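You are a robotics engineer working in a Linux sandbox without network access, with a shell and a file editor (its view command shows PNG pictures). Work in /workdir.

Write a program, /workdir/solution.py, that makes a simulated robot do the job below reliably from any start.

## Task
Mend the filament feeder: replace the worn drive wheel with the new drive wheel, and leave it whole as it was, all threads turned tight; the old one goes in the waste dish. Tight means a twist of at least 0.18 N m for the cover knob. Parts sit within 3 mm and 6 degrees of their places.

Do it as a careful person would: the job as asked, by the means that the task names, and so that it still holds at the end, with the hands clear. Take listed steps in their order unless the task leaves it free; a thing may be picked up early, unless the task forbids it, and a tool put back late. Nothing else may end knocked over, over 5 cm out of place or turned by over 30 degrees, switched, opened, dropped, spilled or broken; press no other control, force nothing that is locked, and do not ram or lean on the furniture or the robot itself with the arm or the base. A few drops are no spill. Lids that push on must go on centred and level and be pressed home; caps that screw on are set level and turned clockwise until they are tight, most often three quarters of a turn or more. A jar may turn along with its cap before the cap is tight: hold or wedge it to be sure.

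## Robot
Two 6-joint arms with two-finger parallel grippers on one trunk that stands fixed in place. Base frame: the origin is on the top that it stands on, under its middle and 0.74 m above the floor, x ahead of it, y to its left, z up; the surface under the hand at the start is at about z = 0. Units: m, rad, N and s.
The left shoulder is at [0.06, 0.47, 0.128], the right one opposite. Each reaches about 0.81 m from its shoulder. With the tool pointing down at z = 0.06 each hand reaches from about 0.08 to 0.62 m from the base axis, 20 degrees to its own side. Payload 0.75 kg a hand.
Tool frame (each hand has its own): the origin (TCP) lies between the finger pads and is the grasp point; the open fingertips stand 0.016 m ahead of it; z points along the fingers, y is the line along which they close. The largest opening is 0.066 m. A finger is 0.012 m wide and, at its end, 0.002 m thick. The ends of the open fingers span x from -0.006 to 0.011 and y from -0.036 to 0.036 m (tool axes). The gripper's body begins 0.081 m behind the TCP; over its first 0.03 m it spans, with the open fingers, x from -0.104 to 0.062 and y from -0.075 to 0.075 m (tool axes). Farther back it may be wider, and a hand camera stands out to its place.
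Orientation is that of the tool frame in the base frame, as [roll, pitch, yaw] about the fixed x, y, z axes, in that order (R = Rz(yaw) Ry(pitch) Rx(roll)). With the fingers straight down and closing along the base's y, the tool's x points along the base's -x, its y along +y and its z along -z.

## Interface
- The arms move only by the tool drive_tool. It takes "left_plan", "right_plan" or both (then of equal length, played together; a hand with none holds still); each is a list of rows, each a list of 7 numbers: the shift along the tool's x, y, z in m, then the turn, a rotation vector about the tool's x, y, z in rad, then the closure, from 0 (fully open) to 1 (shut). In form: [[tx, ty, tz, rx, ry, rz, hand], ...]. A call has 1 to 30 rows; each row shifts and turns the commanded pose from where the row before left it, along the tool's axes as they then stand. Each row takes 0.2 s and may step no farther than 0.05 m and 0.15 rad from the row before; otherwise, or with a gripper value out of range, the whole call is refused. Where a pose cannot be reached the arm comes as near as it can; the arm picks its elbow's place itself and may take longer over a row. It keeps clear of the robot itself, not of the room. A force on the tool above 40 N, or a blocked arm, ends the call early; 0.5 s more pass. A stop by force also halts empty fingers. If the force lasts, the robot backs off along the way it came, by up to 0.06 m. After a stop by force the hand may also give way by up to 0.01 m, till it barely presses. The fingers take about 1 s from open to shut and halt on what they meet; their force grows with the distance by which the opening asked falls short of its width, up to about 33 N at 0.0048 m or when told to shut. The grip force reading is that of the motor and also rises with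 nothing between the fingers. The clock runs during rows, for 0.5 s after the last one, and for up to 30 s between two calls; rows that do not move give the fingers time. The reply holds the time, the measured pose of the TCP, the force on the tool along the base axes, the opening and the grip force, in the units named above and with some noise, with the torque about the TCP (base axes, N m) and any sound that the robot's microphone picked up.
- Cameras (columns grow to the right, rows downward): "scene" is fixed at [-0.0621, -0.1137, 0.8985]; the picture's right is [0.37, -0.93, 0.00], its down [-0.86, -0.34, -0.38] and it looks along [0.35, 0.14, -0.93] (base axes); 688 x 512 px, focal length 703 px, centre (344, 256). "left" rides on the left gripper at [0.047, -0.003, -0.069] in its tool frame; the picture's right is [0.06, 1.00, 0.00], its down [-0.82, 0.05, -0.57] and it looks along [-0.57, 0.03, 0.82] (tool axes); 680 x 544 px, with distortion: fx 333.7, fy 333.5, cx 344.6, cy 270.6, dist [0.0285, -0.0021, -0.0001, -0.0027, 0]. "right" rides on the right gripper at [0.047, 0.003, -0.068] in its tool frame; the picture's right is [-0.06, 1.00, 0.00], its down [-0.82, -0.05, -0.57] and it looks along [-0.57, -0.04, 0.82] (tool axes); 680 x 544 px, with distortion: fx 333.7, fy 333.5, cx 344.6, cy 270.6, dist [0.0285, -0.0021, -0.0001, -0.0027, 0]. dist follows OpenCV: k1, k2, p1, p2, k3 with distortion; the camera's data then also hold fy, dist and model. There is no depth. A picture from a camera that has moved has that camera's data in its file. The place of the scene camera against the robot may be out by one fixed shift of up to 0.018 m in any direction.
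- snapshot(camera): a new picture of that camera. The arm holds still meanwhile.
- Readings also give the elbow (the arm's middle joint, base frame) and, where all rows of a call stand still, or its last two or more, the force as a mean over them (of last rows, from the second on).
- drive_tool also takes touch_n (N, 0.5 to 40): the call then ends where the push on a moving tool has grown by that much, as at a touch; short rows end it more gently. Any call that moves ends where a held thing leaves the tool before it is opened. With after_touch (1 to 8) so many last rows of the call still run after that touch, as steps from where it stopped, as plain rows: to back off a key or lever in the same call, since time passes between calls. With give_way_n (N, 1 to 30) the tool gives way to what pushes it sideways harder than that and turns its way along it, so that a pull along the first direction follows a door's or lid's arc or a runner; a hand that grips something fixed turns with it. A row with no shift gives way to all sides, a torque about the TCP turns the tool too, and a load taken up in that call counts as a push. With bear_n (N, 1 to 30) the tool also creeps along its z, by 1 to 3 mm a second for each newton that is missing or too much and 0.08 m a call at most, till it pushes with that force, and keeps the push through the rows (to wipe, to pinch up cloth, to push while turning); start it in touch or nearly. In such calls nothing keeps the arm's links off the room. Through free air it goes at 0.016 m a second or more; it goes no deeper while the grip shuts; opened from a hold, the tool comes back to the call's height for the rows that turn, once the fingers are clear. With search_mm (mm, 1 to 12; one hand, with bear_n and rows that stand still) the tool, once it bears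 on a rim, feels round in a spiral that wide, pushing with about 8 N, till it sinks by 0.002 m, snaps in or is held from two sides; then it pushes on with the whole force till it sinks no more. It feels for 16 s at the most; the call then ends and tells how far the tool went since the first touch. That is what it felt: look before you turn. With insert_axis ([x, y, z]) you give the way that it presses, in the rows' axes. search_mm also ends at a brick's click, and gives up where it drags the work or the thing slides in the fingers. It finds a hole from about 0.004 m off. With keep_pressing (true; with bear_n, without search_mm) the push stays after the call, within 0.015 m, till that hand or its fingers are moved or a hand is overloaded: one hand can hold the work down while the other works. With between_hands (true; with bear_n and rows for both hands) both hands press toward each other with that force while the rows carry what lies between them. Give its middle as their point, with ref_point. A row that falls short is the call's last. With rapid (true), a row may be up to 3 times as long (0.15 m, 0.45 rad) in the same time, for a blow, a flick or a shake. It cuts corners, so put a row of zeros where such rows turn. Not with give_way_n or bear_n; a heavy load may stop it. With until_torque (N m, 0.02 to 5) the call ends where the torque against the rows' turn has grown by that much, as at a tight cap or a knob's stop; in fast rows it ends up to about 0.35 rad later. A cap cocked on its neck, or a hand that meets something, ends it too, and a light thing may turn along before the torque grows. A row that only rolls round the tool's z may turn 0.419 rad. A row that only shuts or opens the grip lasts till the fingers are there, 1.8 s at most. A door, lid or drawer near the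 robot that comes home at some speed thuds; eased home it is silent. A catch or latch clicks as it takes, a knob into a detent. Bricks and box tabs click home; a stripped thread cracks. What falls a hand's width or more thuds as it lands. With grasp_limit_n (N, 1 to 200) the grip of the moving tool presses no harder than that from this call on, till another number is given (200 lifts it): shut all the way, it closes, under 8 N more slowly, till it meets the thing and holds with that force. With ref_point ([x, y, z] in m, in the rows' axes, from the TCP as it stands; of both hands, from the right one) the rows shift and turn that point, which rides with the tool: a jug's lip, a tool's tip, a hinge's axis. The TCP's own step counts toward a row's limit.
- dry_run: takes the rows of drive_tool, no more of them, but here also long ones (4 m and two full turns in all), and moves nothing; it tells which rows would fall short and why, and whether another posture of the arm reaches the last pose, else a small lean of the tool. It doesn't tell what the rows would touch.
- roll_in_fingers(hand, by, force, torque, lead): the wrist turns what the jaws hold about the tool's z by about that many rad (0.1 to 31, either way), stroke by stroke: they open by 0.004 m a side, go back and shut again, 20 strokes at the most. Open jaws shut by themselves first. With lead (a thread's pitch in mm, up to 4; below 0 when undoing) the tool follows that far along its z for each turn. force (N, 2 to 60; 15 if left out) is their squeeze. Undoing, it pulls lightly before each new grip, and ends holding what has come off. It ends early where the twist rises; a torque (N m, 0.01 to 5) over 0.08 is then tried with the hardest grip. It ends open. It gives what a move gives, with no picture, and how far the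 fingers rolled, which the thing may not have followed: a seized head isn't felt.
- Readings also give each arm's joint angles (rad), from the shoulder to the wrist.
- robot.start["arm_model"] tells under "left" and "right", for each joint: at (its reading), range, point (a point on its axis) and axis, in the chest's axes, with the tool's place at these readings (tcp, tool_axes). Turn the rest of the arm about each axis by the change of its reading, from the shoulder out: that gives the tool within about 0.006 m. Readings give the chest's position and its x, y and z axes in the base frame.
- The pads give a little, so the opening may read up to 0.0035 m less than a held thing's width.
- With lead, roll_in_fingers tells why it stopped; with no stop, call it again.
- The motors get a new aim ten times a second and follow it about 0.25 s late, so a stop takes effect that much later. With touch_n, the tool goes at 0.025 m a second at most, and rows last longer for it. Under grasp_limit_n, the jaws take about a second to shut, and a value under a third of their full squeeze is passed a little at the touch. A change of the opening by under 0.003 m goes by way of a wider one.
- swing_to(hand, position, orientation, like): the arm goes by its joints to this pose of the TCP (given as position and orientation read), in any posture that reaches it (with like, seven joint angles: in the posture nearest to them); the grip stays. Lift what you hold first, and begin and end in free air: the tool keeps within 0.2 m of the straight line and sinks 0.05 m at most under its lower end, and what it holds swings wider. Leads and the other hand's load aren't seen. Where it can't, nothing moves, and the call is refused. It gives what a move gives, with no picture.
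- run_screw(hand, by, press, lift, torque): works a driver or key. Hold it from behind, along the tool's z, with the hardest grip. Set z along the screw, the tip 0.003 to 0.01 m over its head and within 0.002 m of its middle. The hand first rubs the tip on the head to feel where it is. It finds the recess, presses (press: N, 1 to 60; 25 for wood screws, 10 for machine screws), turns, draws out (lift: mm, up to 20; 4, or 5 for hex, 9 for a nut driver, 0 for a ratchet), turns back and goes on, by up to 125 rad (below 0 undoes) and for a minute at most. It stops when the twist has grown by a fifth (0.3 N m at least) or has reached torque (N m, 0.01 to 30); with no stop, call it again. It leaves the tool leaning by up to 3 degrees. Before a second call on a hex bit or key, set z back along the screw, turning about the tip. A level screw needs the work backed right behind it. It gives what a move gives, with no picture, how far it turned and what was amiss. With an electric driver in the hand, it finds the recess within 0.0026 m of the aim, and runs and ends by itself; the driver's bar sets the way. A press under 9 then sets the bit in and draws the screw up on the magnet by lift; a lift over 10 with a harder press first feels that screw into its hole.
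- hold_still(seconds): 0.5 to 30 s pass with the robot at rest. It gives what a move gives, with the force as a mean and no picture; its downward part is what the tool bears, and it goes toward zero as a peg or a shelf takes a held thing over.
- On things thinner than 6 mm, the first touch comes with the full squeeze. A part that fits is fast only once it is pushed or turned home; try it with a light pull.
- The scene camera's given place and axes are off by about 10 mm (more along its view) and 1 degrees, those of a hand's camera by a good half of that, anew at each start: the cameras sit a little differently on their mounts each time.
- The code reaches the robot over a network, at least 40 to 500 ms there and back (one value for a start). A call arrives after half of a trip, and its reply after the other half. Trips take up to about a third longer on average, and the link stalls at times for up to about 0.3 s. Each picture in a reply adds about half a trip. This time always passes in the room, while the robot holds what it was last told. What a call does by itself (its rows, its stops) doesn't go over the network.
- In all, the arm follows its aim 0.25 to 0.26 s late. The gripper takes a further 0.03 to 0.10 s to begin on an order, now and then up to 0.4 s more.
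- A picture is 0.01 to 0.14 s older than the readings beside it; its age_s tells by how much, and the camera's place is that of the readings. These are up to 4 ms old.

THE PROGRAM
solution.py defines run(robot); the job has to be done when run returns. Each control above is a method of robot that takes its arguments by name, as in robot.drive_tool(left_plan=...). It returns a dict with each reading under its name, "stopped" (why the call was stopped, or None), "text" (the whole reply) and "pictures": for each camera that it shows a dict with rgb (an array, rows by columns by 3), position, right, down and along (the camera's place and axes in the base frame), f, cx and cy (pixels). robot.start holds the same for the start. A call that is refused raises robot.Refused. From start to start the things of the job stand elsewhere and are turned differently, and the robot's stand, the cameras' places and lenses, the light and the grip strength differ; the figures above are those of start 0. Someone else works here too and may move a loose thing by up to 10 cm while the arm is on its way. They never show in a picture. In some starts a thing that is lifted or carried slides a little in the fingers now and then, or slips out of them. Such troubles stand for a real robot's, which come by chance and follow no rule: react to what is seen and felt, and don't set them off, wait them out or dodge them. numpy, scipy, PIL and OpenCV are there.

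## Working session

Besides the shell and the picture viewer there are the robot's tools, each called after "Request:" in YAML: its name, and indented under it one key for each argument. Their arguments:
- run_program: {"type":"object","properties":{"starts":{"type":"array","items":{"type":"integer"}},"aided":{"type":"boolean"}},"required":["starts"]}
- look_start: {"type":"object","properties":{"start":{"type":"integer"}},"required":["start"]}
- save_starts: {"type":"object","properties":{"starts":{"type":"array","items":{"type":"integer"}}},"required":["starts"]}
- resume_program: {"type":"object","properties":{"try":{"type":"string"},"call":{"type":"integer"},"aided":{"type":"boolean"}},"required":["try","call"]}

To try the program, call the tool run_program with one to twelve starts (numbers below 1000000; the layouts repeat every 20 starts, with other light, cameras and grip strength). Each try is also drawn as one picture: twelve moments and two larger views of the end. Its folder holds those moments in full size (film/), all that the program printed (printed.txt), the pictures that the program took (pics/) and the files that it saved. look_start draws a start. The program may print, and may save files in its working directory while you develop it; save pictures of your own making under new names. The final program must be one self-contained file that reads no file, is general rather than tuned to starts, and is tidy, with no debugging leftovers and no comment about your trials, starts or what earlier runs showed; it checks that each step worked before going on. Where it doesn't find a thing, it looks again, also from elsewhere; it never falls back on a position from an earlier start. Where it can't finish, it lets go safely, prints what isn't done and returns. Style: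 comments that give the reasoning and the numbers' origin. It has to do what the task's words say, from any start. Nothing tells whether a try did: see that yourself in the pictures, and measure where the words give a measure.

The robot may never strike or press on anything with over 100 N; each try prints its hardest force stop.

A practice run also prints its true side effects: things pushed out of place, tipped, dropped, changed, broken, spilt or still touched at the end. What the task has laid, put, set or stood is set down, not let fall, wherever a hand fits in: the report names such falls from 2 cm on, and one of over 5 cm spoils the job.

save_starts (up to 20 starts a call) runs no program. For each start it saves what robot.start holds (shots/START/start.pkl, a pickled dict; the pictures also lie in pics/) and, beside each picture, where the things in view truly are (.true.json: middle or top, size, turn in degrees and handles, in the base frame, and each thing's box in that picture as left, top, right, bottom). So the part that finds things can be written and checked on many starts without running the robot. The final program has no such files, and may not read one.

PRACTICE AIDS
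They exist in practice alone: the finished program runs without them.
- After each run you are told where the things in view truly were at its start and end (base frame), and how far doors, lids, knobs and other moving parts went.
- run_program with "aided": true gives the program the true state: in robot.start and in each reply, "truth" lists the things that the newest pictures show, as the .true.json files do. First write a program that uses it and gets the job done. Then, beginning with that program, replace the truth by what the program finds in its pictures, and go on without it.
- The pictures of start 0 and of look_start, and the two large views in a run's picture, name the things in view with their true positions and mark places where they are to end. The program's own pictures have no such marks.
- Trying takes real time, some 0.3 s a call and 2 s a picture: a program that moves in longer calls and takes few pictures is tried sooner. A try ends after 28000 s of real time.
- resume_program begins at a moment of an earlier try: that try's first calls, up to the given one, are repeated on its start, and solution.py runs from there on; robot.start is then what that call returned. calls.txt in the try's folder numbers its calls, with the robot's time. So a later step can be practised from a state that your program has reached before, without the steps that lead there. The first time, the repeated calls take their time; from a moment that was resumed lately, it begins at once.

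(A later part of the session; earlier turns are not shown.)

```bash
cd /workdir; cat src/d_job.py
```

```text
# ------------------------------------------------------------------ the job

TRAVEL = 0.15       # height of the TCP at which hand and load clear the feeder
REACH = 0.55        # level distance from the shoulder up to which a hand works well pointing down
LEAN = np.pi / 6    # up to this lean the gripper's body stays clear of the table
THREAD = 0.006      # the knob runs off its thread this far above the cover
TWIST = 0.33        # N m: the 0.18 asked for, plus the wrist's friction and the reading's scatter
PLATE, DECK = 0.013, 0.06   # heights of the feeder's base plate and of the deck under its cover
LOBE = np.pi / 5    # the knob has ten lobes
ALL_ROUND = np.radians(np.arange(0, 360, 12))
FEEDER, TABLE, HAND, WASTE, ASTRAY = "on its seat", "on the table", "in the hand", "in the waste dish", "astray"

# By how much (m, rad) a guessed pose may be off, for a thing that stands and for one that may lean.
STANDING, LEANING = [0.02, 0.02, 0.006, 0.02, 0.02, 0.2], [0.008, 0.008, 0.008, 0.2, 0.2, 0.2]
# A part in plain sight has over 0.85 of its edges in place. Chance fits stay under 0.8 in a wide
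# search, and under 0.7 near one pose.
SURE, LIKELY, FOUND = 0.85, 0.8, 0.7


@cache
def hand_shape(opening):
    """Bodies round the fingers, the camera and the gripper itself, in the tool's frame."""
    fingers = [(x, side * (500 * opening + thick), z) for side in (-1, 1)
               for z, xs, thick in ((16, (-6, 11), 3), (-81, (-20, 34), 33)) for x in xs]
    return [Solid(fingers), block((25, 85), (-25, 25), (-130, -52)), block((-115, 70), (-75, 75), (-300, -81))]


def clearance(poses, things, opening=OPENING):
    """The least distance between the hand, at any of these poses, and these things."""
    points = np.vstack([apply(thing.pose, piece.edges[::2, :3]) for thing in things for piece in thing.shape])
    return min(body.gap_to(apply(inv(T), points)) for T in poses for body in hand_shape(opening))


class Job:
    def __init__(self, robot):
        self.robot = robot
        self.arms = [Arm(robot, side) for side in ("left", "right")]
        self.arm = None         # the arm at work; the other one is parked
        self.held = None        # the part in its fingers
        self.in_hand = None     # that part's pose in the tool's frame
        self.missed = []        # the tool's poses at which a grasp has failed
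        self.failures = 0       # how many looks and steps have failed
        self.table = None       # the scene picture with nothing moved yet
        self.scene_shift = np.zeros(3)
        self.rise = 0.0         # height of the knob's foot over the cover
        self.tight = False

        wheel = dict(seat=(0, 0, 60.3), free=77, holes=[(0, 0, 0)], pinch=(0, 0, 4), width=16.8, opening=24,
                     turns=[0], grips=range(0, 360, 12), headings=[90, -90])
        self.worn = Part("worn wheel", wheel_shape(9.0), (18, 18, 14.8), [ANY], FEEDER, **wheel)
        self.new = Part("new wheel", wheel_shape(8.7), (18, 18, 14.8), [YELLOW, ANY], TABLE, **wheel)
        # The lead lets the camera see the feeder past the held cover's end.
        self.cover = Part("cover", cover_shape(), (80, 52, 8), [TEAL], FEEDER, seat=(0, 0, 78), free=99.5,
                          holes=[(*STUD, 0), (*PIN, 0), (-PIN[0], PIN[1], 0)], pinch=(0, -0.9, 1.5), lead=7,
                          width=51.6, opening=64.6, turns=[-4, 0, 4, 176, 180, 184], grips=[0, 180], headings=[0, 180])
        self.knob = Part("knob", knob_shape(), (27, 27, 13.3), [YELLOW], FEEDER, seat=(*STUD, 86), free=99.5,
                         holes=[(0, 0, 0)], pinch=(0, 0, 5.5), width=25.4, opening=38.4,
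                         turns=range(0, 36, 6), grips=range(0, 360, 36), headings=range(0, 360, 12))
        self.parts = [self.worn, self.new, self.cover, self.knob]
        self.feeder = Thing("feeder", None, (108, 88, 100))
        self.waste = Thing("waste dish", dish_shape(22), (120, 100, 22), [RED])
        self.spares = Thing("spares dish", dish_shape(13), (120, 100, 13), [GREEN])
        self.pole = Thing("pole", pole_shape(), (120, 120, 500))    # the robot's trunk
        self.pole.pose = np.eye(4)
        self.bare_feeder = feeder_shape()
        self.put(self.new, TABLE)

    def put(self, part, place):
        """Note where a part is now, and what the feeder then looks like."""
        part.place, self.held = place, part if place == HAND else None
        self.feeder.shape = list(self.bare_feeder)
        if FEEDER in (self.worn.place, self.new.place):
            self.feeder.shape += wheel_shape(8.85, 60.3)
        if self.cover.place == FEEDER:
            self.feeder.shape += cover_shape(78)
        if self.knob.place == FEEDER:
            self.feeder.shape.append(cylinder(*STUD, (86, 105), 14.5, drawn=False))

    def lying(self, but=None):
        """The things known to stand on the table."""
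        things = [self.pole, self.feeder, self.waste, self.spares]
        things += [part for part in self.parts if part.place in (TABLE, WASTE)]
        return [thing for thing in things if thing.pose is not None and thing is not but]

    def seat_of(self, part, rise=0.0):
        return self.feeder.pose @ shift(*part.seat) @ shift(z=rise)

    # ---- getting about

    def merit(self, poses, things, opening=OPENING):
        """Rate the hand's poses: first by reach and 3 mm of room, then by more room and an easy wrist."""
        room = clearance(poses, things, opening)
        wrist, overreach = max(abs(self.arm.wrist_at(T)) for T in poses), max(map(self.arm.overreach, poses))
        return 100 * (min(room - 0.003, 0) - overreach) + min(room, 0.03) - 0.002 * wrist - 10 * (wrist > WRIST)

    def travel(self, goal):
        """Rise to the travel height and go over to a pose's place, round the pole."""
        arm = self.arm

        def aloft(T):
            return arm.within_reach(shift(z=max(0, TRAVEL - T[2, 3])) @ T)

        if arm.pose[2, 3] < TRAVEL - 0.01:
            arm.move(aloft(arm.pose))
        route = [aloft(goal)]
        if clearance(arm.between(arm.pose, route[0]), [self.pole]) < 0.02:
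            hub = (0.23, np.sign(arm.shoulder[1]) * 0.1, TRAVEL)    # the hand can turn all round there
            wrists = [np.clip(arm.wrist_at(T), -2.5, 2.5) + arm.bearing(hub) - arm.bearing(T[:3, 3])
                      for T in (arm.pose, goal)]
            route = [hanging(hub, arm.bearing(hub) - np.clip(wrist, -WRIST, WRIST)) for wrist in wrists] + route
        for T in route:
            arm.move(T, 0.035)

    def hover(self, place):
        """Go to above a place, or as near to it as pole and reach allow, and open empty fingers wide.

        After a failure the camera looks from another side.
        """
        arm, wrist = self.arm, (0, 1.5, -1.5)[self.failures % 3]
        place = place[:2] * max(1, 0.13 / norm(place[:2]))
        poses = [arm.within_reach(hanging((*place, TRAVEL), heading)) for heading in ALL_ROUND]
        self.travel(max(poses, key=lambda T: self.merit([T], [self.pole]) - 0.005 * abs(arm.wrist_at(T) - wrist)))
        if not self.held and arm.closure > 0.1:
            arm.grip(OPENING)

    def park(self):
        """Take the arm to its own side, out of the other's way and out of the scene picture."""
        side = np.sign(self.arm.shoulder[1])
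        self.travel(hanging((0.3, side * 0.47, 0.16), -side * 0.8))

    def use(self, arm):
        if self.arm not in (arm, None):
            self.park()
        self.arm = arm

    def nearest_arm(self, place):
        return min(self.arms, key=lambda arm: arm.span(place))

    def carrier(self, start, goal):
        """The arm for a way: one that reaches both ends, else the one that reaches the first."""
        arms = [arm for arm in self.arms if max(arm.span(start), arm.span(goal)) < REACH]
        return min(arms, key=lambda arm: arm.span(goal)) if arms else self.nearest_arm(start)

    # ---- looking

    def overview(self):
        """A scene picture, with the dishes' places brought up to date from it."""
        view = View(self.robot.snapshot(camera="scene")["pictures"]["scene"])
        view.pose = shift(*self.scene_shift) @ view.pose
        self.sight_dishes(view)
        return view

    def look(self):
        """A hand picture with the fingers and their load masked; the load is measured on the way."""
        arm = self.arm
        view = arm.look()
        if self.held:
            self.check_hold()
            self.sight_load(view)
            view.block_out(apply(arm.pose @ self.in_hand, corners_of(self.held.shape)))
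        for side in (-1, 1):
            view.block_out(apply(arm.pose, finger_corners(arm.width, side)))
        return view

    def lookouts(self, near):
        """Pictures of the whole table: the scene camera's, then the hands' from all over, nearest first."""
        self.park()
        yield self.overview()
        spots = [np.array([x, y, 0]) for x in (0.17, 0.33) for y in (-0.27, -0.09, 0.09, 0.27)]
        for spot in sorted(spots, key=lambda spot: norm(spot - near)):
            if not self.held:
                self.use(self.nearest_arm(spot))
            self.hover(spot)
            view = self.look()
            self.sight_dishes(view)
            yield view

    def at_hand(self, pose):
        """Whether a place is on the work table, within the arms' reach."""
        x, y, _ = place = pose[:3, 3]
        return x > -0.05 and abs(y) < 0.45 and np.hypot(x, y) > 0.065 and self.nearest_arm(place).span(place) < 0.7

    def sight_dishes(self, view):
        for dish in (self.waste, self.spares):
            dish.pose = next(filter(self.at_hand, dish.candidates(view)), dish.pose)

    def holds(self):
        return self.held is not None and self.arm.width > self.held.width - 0.004

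    def check_hold(self):
        if not self.holds():
            raise Trouble(f"the {self.held.name} has left the fingers")

    def sight_load(self, view):
        """Measure the held part, which may have slid or swung between the pads."""
        tool, part, spread = self.arm.pose, self.held, [0.005] * 3 + [0.1] * 3
        fit = match(view, [tool @ self.in_hand], part.shape, 0.004, spread)
        if fit[1] < 0.75:
            slid = [tool @ shift(z=out) @ tipped(self.in_hand, turn([0, swing, 0]), np.array([0, 0, TIP / 2]))
                    for swing in np.radians(range(-90, 91, 10)) for out in (-0.004, 0, 0.004)]
            guesses = [T for pose in slid for T in turned(pose, part.turns)]
            fit = best_of([fit, match(view, guesses, part.shape, 0.006, spread)])
        print(f"  in hand {part.name} {fit[1]:.2f}", self.arm.gap(self.in_hand, inv(tool) @ fit[0]) * [1e3, 1e3, 1e3, 57, 57, 57])
        if fit[1] > 0.65:
            self.in_hand = inv(tool) @ fit[0]

    def calibrate(self):
        """Measure the hand camera's place with the pale table behind the dark fingers."""
        arm, side, fits = self.arm, np.sign(self.arm.shoulder[1]), []
        for heading in (1.1, 1.7, 0.5):
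            self.travel(hanging((0.26, side * 0.47, TRAVEL), -side * heading))
            arm.move(shift(z=-0.04) @ arm.pose)
            fits.append(arm.find_mount())
            if fits[-1][1] > SURE:
                break
        arm.mount, share = best_of(fits)
        print("  mount", [fit[1] for fit in fits], arm.gap(arm.stated_mount, arm.mount) * 1000)
        if share < 0.5:
            raise Trouble(f"the {arm.side} camera does not show its fingers")

    def survey(self):
        """Measure both hand cameras, and find the feeder, the dishes and the new wheel."""
        for arm in self.arms:
            self.use(arm)
            self.calibrate()
        self.park()
        self.table = self.overview()
        self.feeder.pose = self.closed_feeder(self.table)
        if self.feeder.pose is None:
            self.seek_feeder()
        seen = self.feeder.pose[:3, 3]
        self.use(self.nearest_arm(seen))
        self.seek_feeder()
        # The scene camera is out by a fixed shift of a few centimetres at the most.
        if norm(self.feeder.pose[:3, 3] - seen) < 0.05:
            self.scene_shift = self.feeder.pose[:3, 3] - seen
        self.table.pose = shift(*self.scene_shift) @ self.table.pose
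        self.sight_dishes(self.table)
        self.new.pose = next(iter(self.likely_places(self.new, self.table)), None)
        print("  scene shift", self.scene_shift)

    # ---- finding the feeder

    def closed_feeder(self, view):
        """The feeder's pose by the colours of its cover and knob, or None."""
        for cover in filter(self.at_hand, self.cover.candidates(view, 0.078)):
            for knob in self.knob.candidates(view, 0.086):
                x, y = apply(inv(cover), knob[:3, 3])[:2]
                if abs(x) < 0.01 and 0.01 < abs(y) < 0.03:
                    return cover @ standing((0, 0, -0.078), np.pi * (y > 0))
        return None

    def sight_feeder(self, view, span, level):
        """Measure the feeder. With `level`, it also tells by how much the arm's readings are out."""
        arm, feeder = self.arm, self.feeder
        guess = shift(z=-feeder.pose[2, 3]) @ feeder.pose
        spread = [0.02, 0.02, 0.02, 0.06, 0.06, 0.15] if level else [0.02, 0.02, 0.002, 0.003, 0.003, 0.1]
        least = 0.05 if self.held is self.cover and not level else 0.25

        def enough(T, share, margin=0.0):
            # Glare takes many of its edges; but a poor fit that has strayed may have caught on the wrong ones.
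            strayed = norm(arm.gap(guess, T) / ([0.003] * 3 + [0.03] * 3)) > 1
            return share > (0.65 if strayed else 0.45) + margin

        T, share = match(view, [guess], feeder.shape, 0.004, spread, least)
        print(f"  feeder {level} {share:.2f}", arm.gap(feeder.pose, T) * [1e3, 1e3, 1e3, 57, 57, 57])
        if not enough(T, share, 0.2):
            wider = match(view, turned(guess, np.radians(range(-20, 21, 4))), feeder.shape, span, spread, 2 * least)
            T, share = best_of([(T, share), wider])
            print(f"  feeder wide {share:.2f}", arm.gap(feeder.pose, T) * [1e3, 1e3, 1e3, 57, 57, 57])
        if not enough(T, share):
            return False
        if level:
            T = inv(view.pose) @ T
            arm.level_by(T)
            view.pose = arm.camera
            T = view.pose @ T
        feeder.pose = upright(T, 0.085)
        return True

    def check_feeder(self, level=False):
        """Measure the feeder from close by. Under the held cover too little of it may show."""
        view = self.look()
        if self.held is self.cover:
            self.sight_feeder(view, 0.008, False)
        elif not self.sight_feeder(view, 0.025, level):
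            raise Trouble("the feeder is not where it was")
        return view

    def visit_feeder(self):
        """Look for the feeder at its last place: from above, or from beside if the cover is in the way."""
        if self.held is self.cover:
            over = self.cover.grasp(self.seat_of(self.cover, 0.055), self.heading_at_feeder(self.cover))
< truncated lines 296-510 >
...f.best_grip(part), lambda height: self.follow(part, 0.025 if height > 0.02 else 0.006))
        if on_feeder:
            self.pull_off(part)

    # ---- putting down

    def holding(self, place, heading):
        """The tool's pose that has the held part upright with its foot at this place.

        The hand leans by 30 degrees at the most. A wheel that was taken lying then still
        leans as much, well short of the 50 at which it would fall on its side again.
        """
        T = standing(place, heading - heading_of(inv(self.in_hand))) @ inv(self.in_hand)
        axis = np.cross(T[:3, 2], [0, 0, -1])
        return tipped(T, turn(max(0, tilt_of(T) - LEAN) * axis / (norm(axis) + 1e-9)), place + self.held.middle)

    def free_spot(self, part, arms):
        """Bare table that these arms reach, with room for the part and for the hand."""
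        spots = np.array([(x, y, 0) for x in np.arange(0.1, 0.4, 0.01) for y in np.arange(-0.34, 0.35, 0.01)])
        radius = norm(part.size[:2]) / 2
        spans = np.array([norm(spots[:, :2] - arm.shoulder[:2], axis=1) for arm in arms])
        room = np.min([thing.gap_to(spots) - radius for thing in self.lying(but=part)]
                      + [norm(spots - self.feeder.pose[:3, 3], axis=1) - 0.11, norm(spots, axis=1) - 0.16], axis=0)
        # The scene picture shows the table's edge, and whatever else may lie about.
        _, saturation, brightness = self.table.tints
        bare = (saturation < 0.2) & (brightness > 0.5) & (self.table.clear > 0)
        rim = spots[:, None] + ring(0, 0, 0, radius + 0.02, 16)
        share = bare[self.table.index(self.table.pixel(apply(inv(self.table.pose), rim)))].mean(1)
        merit = (np.minimum(room, 0.035) + 0.1 * share - (spans.max(0) > REACH - 0.005)
                 - 0.03 * np.abs(spans - 0.36).max(0) - 0.03 * norm(spots - self.feeder.pose[:3, 3], axis=1))
        print("  spot", spots[merit.argmax()], "room", room[merit.argmax()], "bare", share[merit.argmax()])
        return spots[merit.argmax()]

    def set_down(self, part, spot, place):
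        arm = self.arm
        heading = max(ALL_ROUND, key=lambda heading: self.merit([self.holding(spot, heading)], self.lying(), part.opening))
        self.travel(self.holding(spot, heading))
        arm.move(self.holding(spot + [0, 0, 0.04], heading))
        view = self.look()
        print("  red", view.share_of(RED, ring(*spot, 0.03, 12)))
        if place == WASTE and view.share_of(RED, ring(*spot, 0.03, 12)) < 0.6:
            raise Trouble("the waste dish is not where it was")
        arm.move(self.holding(spot + [0, 0, 0.012], heading), 0.01)
        if not arm.lower(0.03):
            raise Trouble(f"there was nothing under the {part.name}")
        print("  set down", (arm.pose @ self.in_hand)[:3, 3], arm.upthrust)
        self.let_go(part, TABLE)
        part.pose[2, 3] = spot[2]
        arm.move(shift(z=0.04) @ arm.pose)
        self.follow(part, 0.01)
        self.put(part, place)

    def let_go(self, part, place):
        arm = self.arm
        arm.ease()
        self.check_hold()
        part.pose = upright(arm.pose @ self.in_hand, part.middle[2])
        arm.grip(part.opening)
        self.put(part, place)

    def put_aside(self, part, arms):
        self.overview()
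        self.set_down(part, self.free_spot(part, arms), TABLE)

    def discard(self, part):
        self.overview()
        if self.waste.pose is None and all(self.waste.pose is None for _ in self.lookouts(self.feeder.pose[:3, 3])):
            raise Trouble("the waste dish was not found")
        self.hover(self.waste.pose[:3, 3])
        self.sight_dishes(self.look())
        self.set_down(part, self.waste.pose[:3, 3] + [0, 0, 0.004], WASTE)      # its floor is 4 mm thick

    # ---- putting on

    def well_held(self, part):
        """Whether the held part can go on with the hand nearly upright, and at a heading that has room."""
        turn_left = heading_of(inv(self.in_hand)) - self.heading_at_feeder(part)
        return tilt_of(self.in_hand) < 0.2 and (part is not self.cover or np.cos(turn_left) > 0)

    def misplacement(self, part):
        """How far the held part's holes are from their pegs, and its foot above its seat."""
        T = inv(self.seat_of(part)) @ self.arm.pose @ self.in_hand
        print("  offset", T[:3, 3] * 1000, np.degrees(T[:2, 2]), np.degrees(yaw_of(T)).round(1))
        return norm((apply(T, part.holes) - part.holes)[:, :2], axis=1).max(), T[2, 3]

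    def slip_on(self, part):
        """Bring the held part's holes over their pegs and lower it till it rests."""
        arm, heading = self.arm, self.heading_at_feeder(part)
        top, rest = part.free - part.seat[2], THREAD * (part is self.knob)

        def at(height):
            spin = 0 if part is self.cover else heading - heading_of(inv(self.in_hand))
            return self.seat_of(part, height) @ standing((0, 0, 0), spin) @ inv(self.in_hand)

        def measure(level=False):
            self.check_feeder(level)
            return self.misplacement(part)

        if part is self.cover:
            self.seek_feeder()
        self.travel(at(top + 0.03))
        for _ in range(3):
            for gap in (0.03, 0.018, 0.01):
                arm.move(at(top + gap), 0.012)
                measure(level=gap > 0.015)
            for gap in (0.006, 0.005, 0.004, 0.004):
                arm.move(at(top + gap), least=LEAST_FINE_STEP)
                aside, height = measure()
                if aside < 0.001:       # the pegs' tapers guide it in from there
                    break
            for push in range(4):
                touched = arm.lower(max(0, height) + 0.004)
                aside, height = measure()
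                if height < -0.006:
                    raise Trouble(f"there was nothing under the {part.name}")
                if height < rest + 0.004:
                    if touched and aside < 0.0025:
                        return
                elif height < top - 0.004:      # it has jammed on its way down: set it straight
                    arm.move(at(height), touching=True)
                elif push == 0:
                    arm.feel_for_peg()
                    aside, height = self.misplacement(part)
                else:
                    break
            arm.move(shift(z=top + 0.01 - height) @ arm.pose, 0.006)
        raise Trouble(f"the {part.name} would not go on")

    def fit(self, part):
        self.slip_on(part)
        self.let_go(part, FEEDER)
        self.rise = THREAD
        self.arm.move(shift(z=0.025) @ self.arm.pose, 0.01)
        if not self.seated(part, self.check_feeder()):
            raise Trouble(f"the {part.name} is not on its seat")

    # ---- the knob

    def over_knob(self, heading, height=0.0):
        return self.knob.grasp(self.seat_of(self.knob, self.rise + height), heading)

    def plan_stroke(self):
        """The headings, against the feeder, between which the wrist works the knob: half a turn where there is room."""
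        def sweep(first):
            return [self.over_knob(first + LOBE * k) for k in np.arange(-0.5, lobes + 0.6, 0.5)]

        for lobes in (5, 4, 3):
            first = max(ALL_ROUND, key=lambda first: self.merit(sweep(first), [self.pole]))
            if clearance(sweep(first), [self.pole]) > 0.008 and all(abs(self.arm.wrist_at(T)) < WRIST for T in sweep(first)):
                break
        return first, first + LOBE * lobes

    def measure_knob(self, level=False):
        if not self.seated(self.knob, self.check_feeder(level)):
            raise Trouble("the knob is not on its stud")

    def reach_knob(self, heading):
        self.travel(self.over_knob(heading))
        self.arm.grip(self.knob.opening)
        for height in (0.03, 0.014, 0.005, 0):
            self.arm.move(self.over_knob(heading, height))
            self.measure_knob(level=height > 0.01)

    def grip_knob(self):
        """Shut the fingers with each pad across two lobes: so the grip is firmest and turns nothing by itself."""
        arm, knob = self.arm, self.knob
        goal = knob.grasp(knob.pose, LOBE * round((heading_of(arm.pose) - yaw_of(knob.pose)) / LOBE))
        arm.settle(goal)
        print("  centred", arm.gap(goal, arm.pose) * [1e3, 1e3, 1e3, 57, 57, 57])
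        if abs(arm.grip(0) - knob.width) > 0.003:
            raise Trouble("the fingers missed the knob")

    def regrip_knob(self, heading):
        """Open, turn the wrist back to this heading, and tell how far the knob has risen since the last look."""
        arm, before = self.arm, self.rise
        arm.grip(self.knob.opening)
        if lobes := round((arm.wrist_at(self.over_knob(heading)) - arm.wrist_at(arm.pose)) / LOBE):
            arm.roll(lobes * LOBE)
        self.measure_knob()
        return self.rise - before

    def unscrew(self):
        """Undo the knob till a full turn, which is 1 mm on its thread, raises it no more; then lift it off."""
        (first, last), rises = self.plan_stroke(), []
        full_turn = int(np.ceil(1.9 * np.pi / (last - first)))
        self.reach_knob(first)
        while len(rises) < full_turn or self.rise < THREAD - 0.002 or sum(rises[-full_turn:]) > 0.0004:
            if len(rises) > 12 * full_turn:
                raise Trouble("the knob does not come off its thread")
            self.grip_knob()
            self.arm.roll(first - last)
            rises.append(self.regrip_knob(first))
        self.grip_knob()
        self.take_hold(self.knob)
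        self.pull_off(self.knob)

    def screw(self):
        """Run the knob down and tighten it. If it doesn't run, it comes off for a new start."""
        (first, last), rises = self.plan_stroke(), []
        self.reach_knob(last)
        while len(rises) < 6 or sum(rises[-6:]) < -0.0006:
            self.grip_knob()
            # A fast stroke runs on for 0.35 rad after a stop and would swing the feeder round.
            free = self.arm.roll(last - first, 0.4 if self.rise > 0.0016 else 0.11, until_torque=0.1)
            rises.append(self.regrip_knob(last))
            if not free and self.rise < 0.002:
                return self.tighten(last)
        self.unscrew()

    def tighten(self, heading):
        """Twist the knob till, in a fresh grip, it stands the full twist and hardly turns."""
        arm, knob = self.arm, self.knob
        for _ in range(8):
            before = inv(self.feeder.pose) @ knob.pose
            self.grip_knob()
            # Aiming 8 mm lower presses with some 15 N, which keeps the feeder from turning along.
            arm.move(shift(z=-0.008) @ arm.pose, touching=True)
            print("  pressed", arm.reply[arm.side + "_force"], arm.twist, arm.width); q = arm.q[5]
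            # Pads that start on a crest slip by up to 20 degrees before they lie flat and catch.
            reached = not arm.roll(0.55, 0.025, until_torque=TWIST)
            print("  final", reached, np.degrees(arm.q[5] - q).round(1), arm.twist, arm.reply[arm.side + "_force"])
            arm.ease()
            self.regrip_knob(heading)
            gained = (yaw_of(before) - yaw_of(inv(self.feeder.pose) @ knob.pose) + 0.15) % LOBE - 0.15
            print("  turned", np.degrees(gained).round(1))
            if reached and gained < 0.06:
                self.tight = True
                return
        raise Trouble("the knob does not get tight")

    # ---- the order of work

    def due(self):
        """The part to be dealt with next, or None when the job is done."""
        order = [part for part in self.parts if part.place in (HAND, ASTRAY)]
        if self.new.place != FEEDER:
            order += [part for part in (self.knob, self.cover, self.worn) if part.place == FEEDER]
            order += [self.new if self.worn.place == WASTE else self.worn]
        else:
            order += [self.cover if self.cover.place != FEEDER else None if self.tight else self.knob]
        return order[0]

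    def advance(self, part):
        """Take a part one step farther."""
        goal = (self.waste if part is self.worn and self.waste.pose is not None else self.feeder).pose[:3, 3]
        going_on = part is self.new or self.new.place == FEEDER
        if part.place in (TABLE, ASTRAY):
            self.pick_up(part, goal)
        elif part.place == FEEDER:
            self.use(self.carrier(self.feeder.pose[:3, 3], goal))
            if part is not self.knob:
                self.take_off(part)
            elif going_on:
                self.screw()
            else:
                self.unscrew()
        elif self.arm.span(goal) > REACH and self.arm is not self.nearest_arm(goal):
            self.put_aside(part, self.arms)     # the other arm takes it on from there
        elif part is self.worn:
            self.discard(part)
        elif going_on and self.well_held(part):
            self.fit(part)
        else:
            self.put_aside(part, [self.arm])

    def recover(self, part):
        """Get clear after a step with this part has failed, and take nothing about it for granted."""
        arm = self.arm
        if self.held and not self.holds():
            x, y = apply(arm.pose @ self.in_hand, part.middle)[:2]
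            part.pose = standing((x, y, 0), yaw_of(arm.pose @ self.in_hand))
            self.put(part, ASTRAY)
        if not self.held:
            arm.ease()
            arm.grip(part.opening)
        if part.place in (HAND, FEEDER):
            self.seek_feeder()
        if part.place == FEEDER:
            part.pose = self.seat_of(part)
            self.put(part, ASTRAY)

    def mend(self):
        """Work step by step. Thirteen steps do the job; the rest are there for hand-overs and troubles."""
        self.survey()
        failed = None
        for _ in range(40):
            try:
                if failed:
                    self.recover(failed)
                failed = self.due()
                if failed is None:
                    return
                self.advance(failed)
                failed = None
            except Trouble as trouble:
                self.failures += 1
                print(f"Trouble: {trouble}.")
        raise Trouble("too many steps have failed")

    def leave(self):
        """End with empty hands, clear of the work."""
        with suppress(Trouble):
            if self.holds():
                self.put_aside(self.held, [self.arm])
        with suppress(Trouble):
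            self.park()

    def undone(self):
        goals = {self.worn: WASTE, self.new: FEEDER, self.cover: FEEDER, self.knob: FEEDER}
        items = [f"the {part.name} is not {goal}" for part, goal in goals.items() if part.place != goal]
        return items + ["the knob has not been tightened"] * (not self.tight)


def run(robot):
    job = Job(robot)
    try:
        job.mend()
    except Trouble as trouble:
        print(f"Giving up: {trouble}.")
    job.leave()
    print("Not done: " + "; ".join(job.undone()) + "." if job.undone() else "Done.")
```

```bash
cd /workdir; sed -n 290,515p src/d_job.py
```

```text
        return view

    def visit_feeder(self):
        """Look for the feeder at its last place: from above, or from beside if the cover is in the way."""
        if self.held is self.cover:
            over = self.cover.grasp(self.seat_of(self.cover, 0.055), self.heading_at_feeder(self.cover))
            self.travel(max((over @ shift(y=y) for y in (-0.085, 0.085)), key=lambda T: self.merit([T], [self.pole])))
        else:
            self.hover(self.feeder.pose[:3, 3])
        return self.sight_feeder(self.look(), 0.055, True)

    def seek_feeder(self):
        feeder = self.feeder
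        if feeder.pose is not None and self.visit_feeder():
            return
        for view in self.lookouts((0.25, 0, 0) if feeder.pose is None else feeder.pose[:3, 3]):
            pose = self.closed_feeder(view)
            if pose is None and feeder.pose is not None:
                T, share = match(view, turned(feeder.pose, np.radians(range(-30, 31, 6))), feeder.shape, 0.12,
                                 [0.02, 0.02, 0.002, 0.003, 0.003, 0.1])
                pose = upright(T, 0) if share > 0.5 else None
            if pose is not None:
                feeder.pose = pose
                if self.visit_feeder():
                    return
        raise Trouble("the feeder was not found")

    def seated(self, part, view):
        """Measure a part that should be on its seat; tell whether it is."""
        knob = part is self.knob
        guesses = turned(self.seat_of(part, self.rise * knob), part.turns if knob else [0])
        T, share = match(view, guesses, part.shape, 0.004, [0.002, 0.002, 0.01, 0.03, 0.03, 0.3])
        T = inv(self.seat_of(part)) @ T
        print(f"  seated {part.name} {share:.2f}", T[:3, 3] * 1000, np.degrees(T[:2, 2]), np.degrees(yaw_of(T)).round(1))
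        # One picture tells a height to about 2 mm.
        if share < 0.6 or norm(T[:2, 3]) > 0.003 or T[2, 3] > 0.0035 + THREAD * knob or tilt_of(T) > 0.07:
            return False
        part.pose = self.seat_of(part, T[2, 3]) @ standing((0, 0, 0), yaw_of(T))
        if knob:
            self.rise = T[2, 3]
        return True

    # ---- finding loose parts

    def has_room(self, part, T):
        """Whether a part can be at this pose: not in another part's place, nor in the feeder but on its own peg."""
        middle = apply(T, part.middle)
        if any(other.gap_to(middle) < 0.012 for other in self.parts if other in self.lying(but=part)):
            return False
        local = apply(inv(self.feeder.pose), middle)
        return norm((local - part.seat)[:2]) < 0.008 or min(piece.gap_to(local) for piece in self.feeder.shape) > 0.002

    def likely_places(self, part, view):
        """Where a loose part may be by its colour. One that has gone astray may also lie on the feeder."""
        feeder = view.silhouette(apply(self.feeder.pose, corners_of(self.feeder.shape)), 6)
        places = part.candidates(view, 0.002, 2.2, feeder)
        if part.place == ASTRAY:
            for z in (PLATE, 0.086 if self.cover.place == FEEDER else DECK):
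                places = [T for T in part.candidates(view, z, 2.2) if self.feeder.gap_to(T[:3, 3]) == 0] + places
        return [T for T in places if self.at_hand(T) and self.has_room(part, T)]

    def sight(self, part, view, searches, enough):
        """Measure a loose part by the best of these searches (guesses, span, spread); tell whether it was found."""
        def fits():
            for guesses, span, spread in searches:
                height = apply(guesses[0], part.middle)[2]
                bare = view.without(self.feeder.shape, self.feeder.pose, height + 0.025)
                T, share = match(bare, guesses, part.shape, span, spread, 0.65)
                # A smaller round thing nearer to the camera looks alike, and so do the two wheels but for the brass.
                risen = apply(T, part.middle)[2] - height
                yellow = view.share_of(YELLOW, apply(T, corners_of(part.shape))) > 0.15
                print(f"   try {share:.2f}", apply(T, part.middle) * 1000, round(np.degrees(tilt_of(T))), round(risen * 1000), round(view.share_of(YELLOW, apply(T, corners_of(part.shape))), 2)) if share > 0.65 else 0
                if abs(risen) < 0.018 and yellow == (YELLOW in part.hues) and self.has_room(part, T):
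                    yield T, share

        T, share = best_of(fits())
        print(f"  sight {part.name} {share:.2f}", T is not None and self.arm.gap(part.pose, T) * [1e3, 1e3, 1e3, 57, 57, 57])
        if share > enough:
            # The arm's readings lean by up to 6 degrees, so what leans by less than twice that stands.
            part.pose = upright(part.facing_up(T), part.size[2]) if tilt_of(T) < 0.2 else T
        return share > enough

    def by_feeder(self, part):
        return part.place == ASTRAY and self.feeder.gap_to(part.pose[:3, 3]) < 0.03

    def look_at(self, part):
        """A hand picture. The feeder is measured first if the part may lie on it."""
        view, before = self.look(), self.feeder.pose
        if self.by_feeder(part) and self.sight_feeder(view, 0.025, True):
            part.pose = self.feeder.pose @ inv(before) @ part.pose
        return view

    def follow(self, part, span):
        """Measure a loose part afresh near its last pose."""
        view, spread = self.look_at(part), STANDING if tilt_of(part.pose) < 0.01 else LEANING
        if not self.sight(part, view, [([part.pose], span, spread)], FOUND):
            raise Trouble(f"the {part.name} is not where it was")

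    def visit(self, part):
        """Look for a loose part from above its last place; tell whether it was found."""
        self.hover(part.pose[:3, 3])
        view = self.look_at(part)
        self.sight_dishes(view)
        places = self.likely_places(part, view)[:8] + [upright(part.facing_up(part.pose), 0)]
        if self.by_feeder(part):
            places += [self.seat_of(part)]
            if ANY in part.hues:    # a wheel's colour is lost among the shadows there: try the whole deck
                places += [self.feeder.pose @ shift(0.016 * x, 0.017 * y, DECK) for x in range(-2, 3) for y in (-1, 0, 1)]
        stands = [(turned(T, part.turns), 0.008, STANDING) for T in places]
        leans = [(part.postures(T), 0.008, LEANING) for T in places]
        return self.sight(part, view, stands, SURE) or self.sight(part, view, stands + leans, LIKELY)

    def seek(self, part):
        """Find a loose part, and note what kind of place it is in."""
        def places():
            yield from [part.pose] * 3 * (part.pose is not None)
            for view in self.lookouts((self.feeder if part.pose is None else part).pose[:3, 3]):
                for pose in self.likely_places(part, view)[:2]:
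                    self.use(self.nearest_arm(pose[:3, 3]))
                    yield pose

        for part.pose in places():
            if self.visit(part):
                part.pose = part.facing_up(part.pose)
                return self.put(part, self.place_of(part))
            self.failures += 1
        raise Trouble(f"the {part.name} was not found")

    def place_of(self, part):
        middle = apply(part.pose, part.middle)
        if middle[2] < 0.045:
            in_dish = part is self.worn and self.waste.pose is not None and self.waste.gap_to(middle) == 0
            return WASTE if in_dish else TABLE
        if norm(middle - apply(self.seat_of(part), part.middle)) < 0.015:
            self.put(part, FEEDER)
            view = self.look()
            if self.sight_feeder(view, 0.025, True) and self.seated(part, view):
                return FEEDER
        return ASTRAY

    # ---- taking

    def heading_at_feeder(self, part):
        return max(part.headings, key=lambda heading: self.merit([part.grasp(self.seat_of(part), heading)], [self.pole]))

    def best_grip(self, part):
        """Heading and lean of the hand for a loose part: along the part's axis, as far as there is room."""
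        wanted = self.heading_at_feeder(part)

        def merit(grip):
            T = part.grasp(part.pose, *grip)
            tried = sum(norm(Arm.gap(T, old) / ([0.01] * 3 + [0.4] * 3)) < 1 for old in self.missed)
            return (self.merit([T, T @ shift(z=-0.04)], self.lying(but=part), part.opening)
                    - 0.2 * tilt_of(inv(part.pose) @ T) - 0.1 * tried - 0.04 * (part is self.cover and grip[0] != wanted))

        grips = [(heading, LEAN * lean) for heading in part.grips for lean in (0, -0.5, 0.5, -1, 1)]
        return max((grip for grip in grips if tilt_of(part.grasp(part.pose, *grip)) < LEAN + 0.1), key=merit)

    def close_on(self, part, grip, measure):
        """Come down round a part, measuring it afresh at each height, and shut the fingers on it."""
        arm = self.arm

        def grasp(height):
            return part.grasp(part.pose, *grip) @ shift(z=-height)

        self.travel(grasp(0.04))
        arm.grip(part.opening)
        for height in (0.04, 0.018, 0.006):
            arm.move(grasp(height))
            measure(height)
        self.missed.append(grasp(0))
        arm.move(grasp(0))
        print("  grasp miss", np.degrees(grip).round(), arm.gap(grasp(0), arm.pose) * [1e3, 1e3, 1e3, 57, 57, 57])
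        self.take_hold(part)
        self.missed.pop()

    def take_hold(self, part):
        arm = self.arm
        if abs(arm.grip(0) - part.width) > 0.003:
            raise Trouble(f"the fingers missed the {part.name}")
        print("  width", arm.width)
        hand = arm.pose @ frame(turn([np.pi, 0, 0]))    # its z axis points from the part to the hand
        self.in_hand = inv(arm.pose) @ hand @ part.facing_up(inv(hand) @ part.pose)
        # The fingers centre it, and since they hold it, it is near their tips.
        middle = apply(self.in_hand, part.middle)
        tips = middle.clip([-part.lead - 0.006, 0, 0.005], [-part.lead + 0.006, 0, TIP + 0.002])
        self.in_hand = shift(*tips - middle) @ self.in_hand
        self.put(part, HAND)

    def pull_off(self, part):
        """Draw the held part straight up off its pegs, watching that the feeder stays behind."""
        arm = self.arm
        top, before = arm.pose, self.misplacement(part)[1]
        for rise in (0.004, 0.010, part.free - part.seat[2] + 0.008):
            arm.move(shift(z=rise) @ top, 0.004)
            print("  pulled", arm.gap(top, arm.pose) * 1000, arm.width, arm.reply[arm.side + "_force"])
            self.check_feeder()
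            if rise > 0.008 and self.misplacement(part)[1] < before + 0.002:
                arm.move(top, 0.004)
                self.let_go(part, FEEDER)
                raise Trouble(f"the {part.name} does not come off")

    def take_off(self, part):
        def measure(height):
            self.check_feeder(level=height > 0.01)
            part.pose = self.seat_of(part)

        part.pose = self.seat_of(part)
        self.close_on(part, (self.heading_at_feeder(part), 0.0), measure)
        self.pull_off(part)

    def pick_up(self, part, goal):
        if part.pose is not None:
            self.use(self.carrier(part.pose[:3, 3], goal))
        self.seek(part)
        place, on_feeder = part.pose[:3, 3], part.place == ASTRAY
        if part.place not in (TABLE, ASTRAY) or part is not self.due():
            return      # it has turned up where it may stay
        if self.arm.span(place) > REACH and self.arm is not self.nearest_arm(place):
            return      # it has turned up on the other arm's side
        self.close_on(part, self.best_grip(part), lambda height: self.follow(part, 0.025 if height > 0.02 else 0.006))
        if on_feeder:
            self.pull_off(part)

    # ---- putting down
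```

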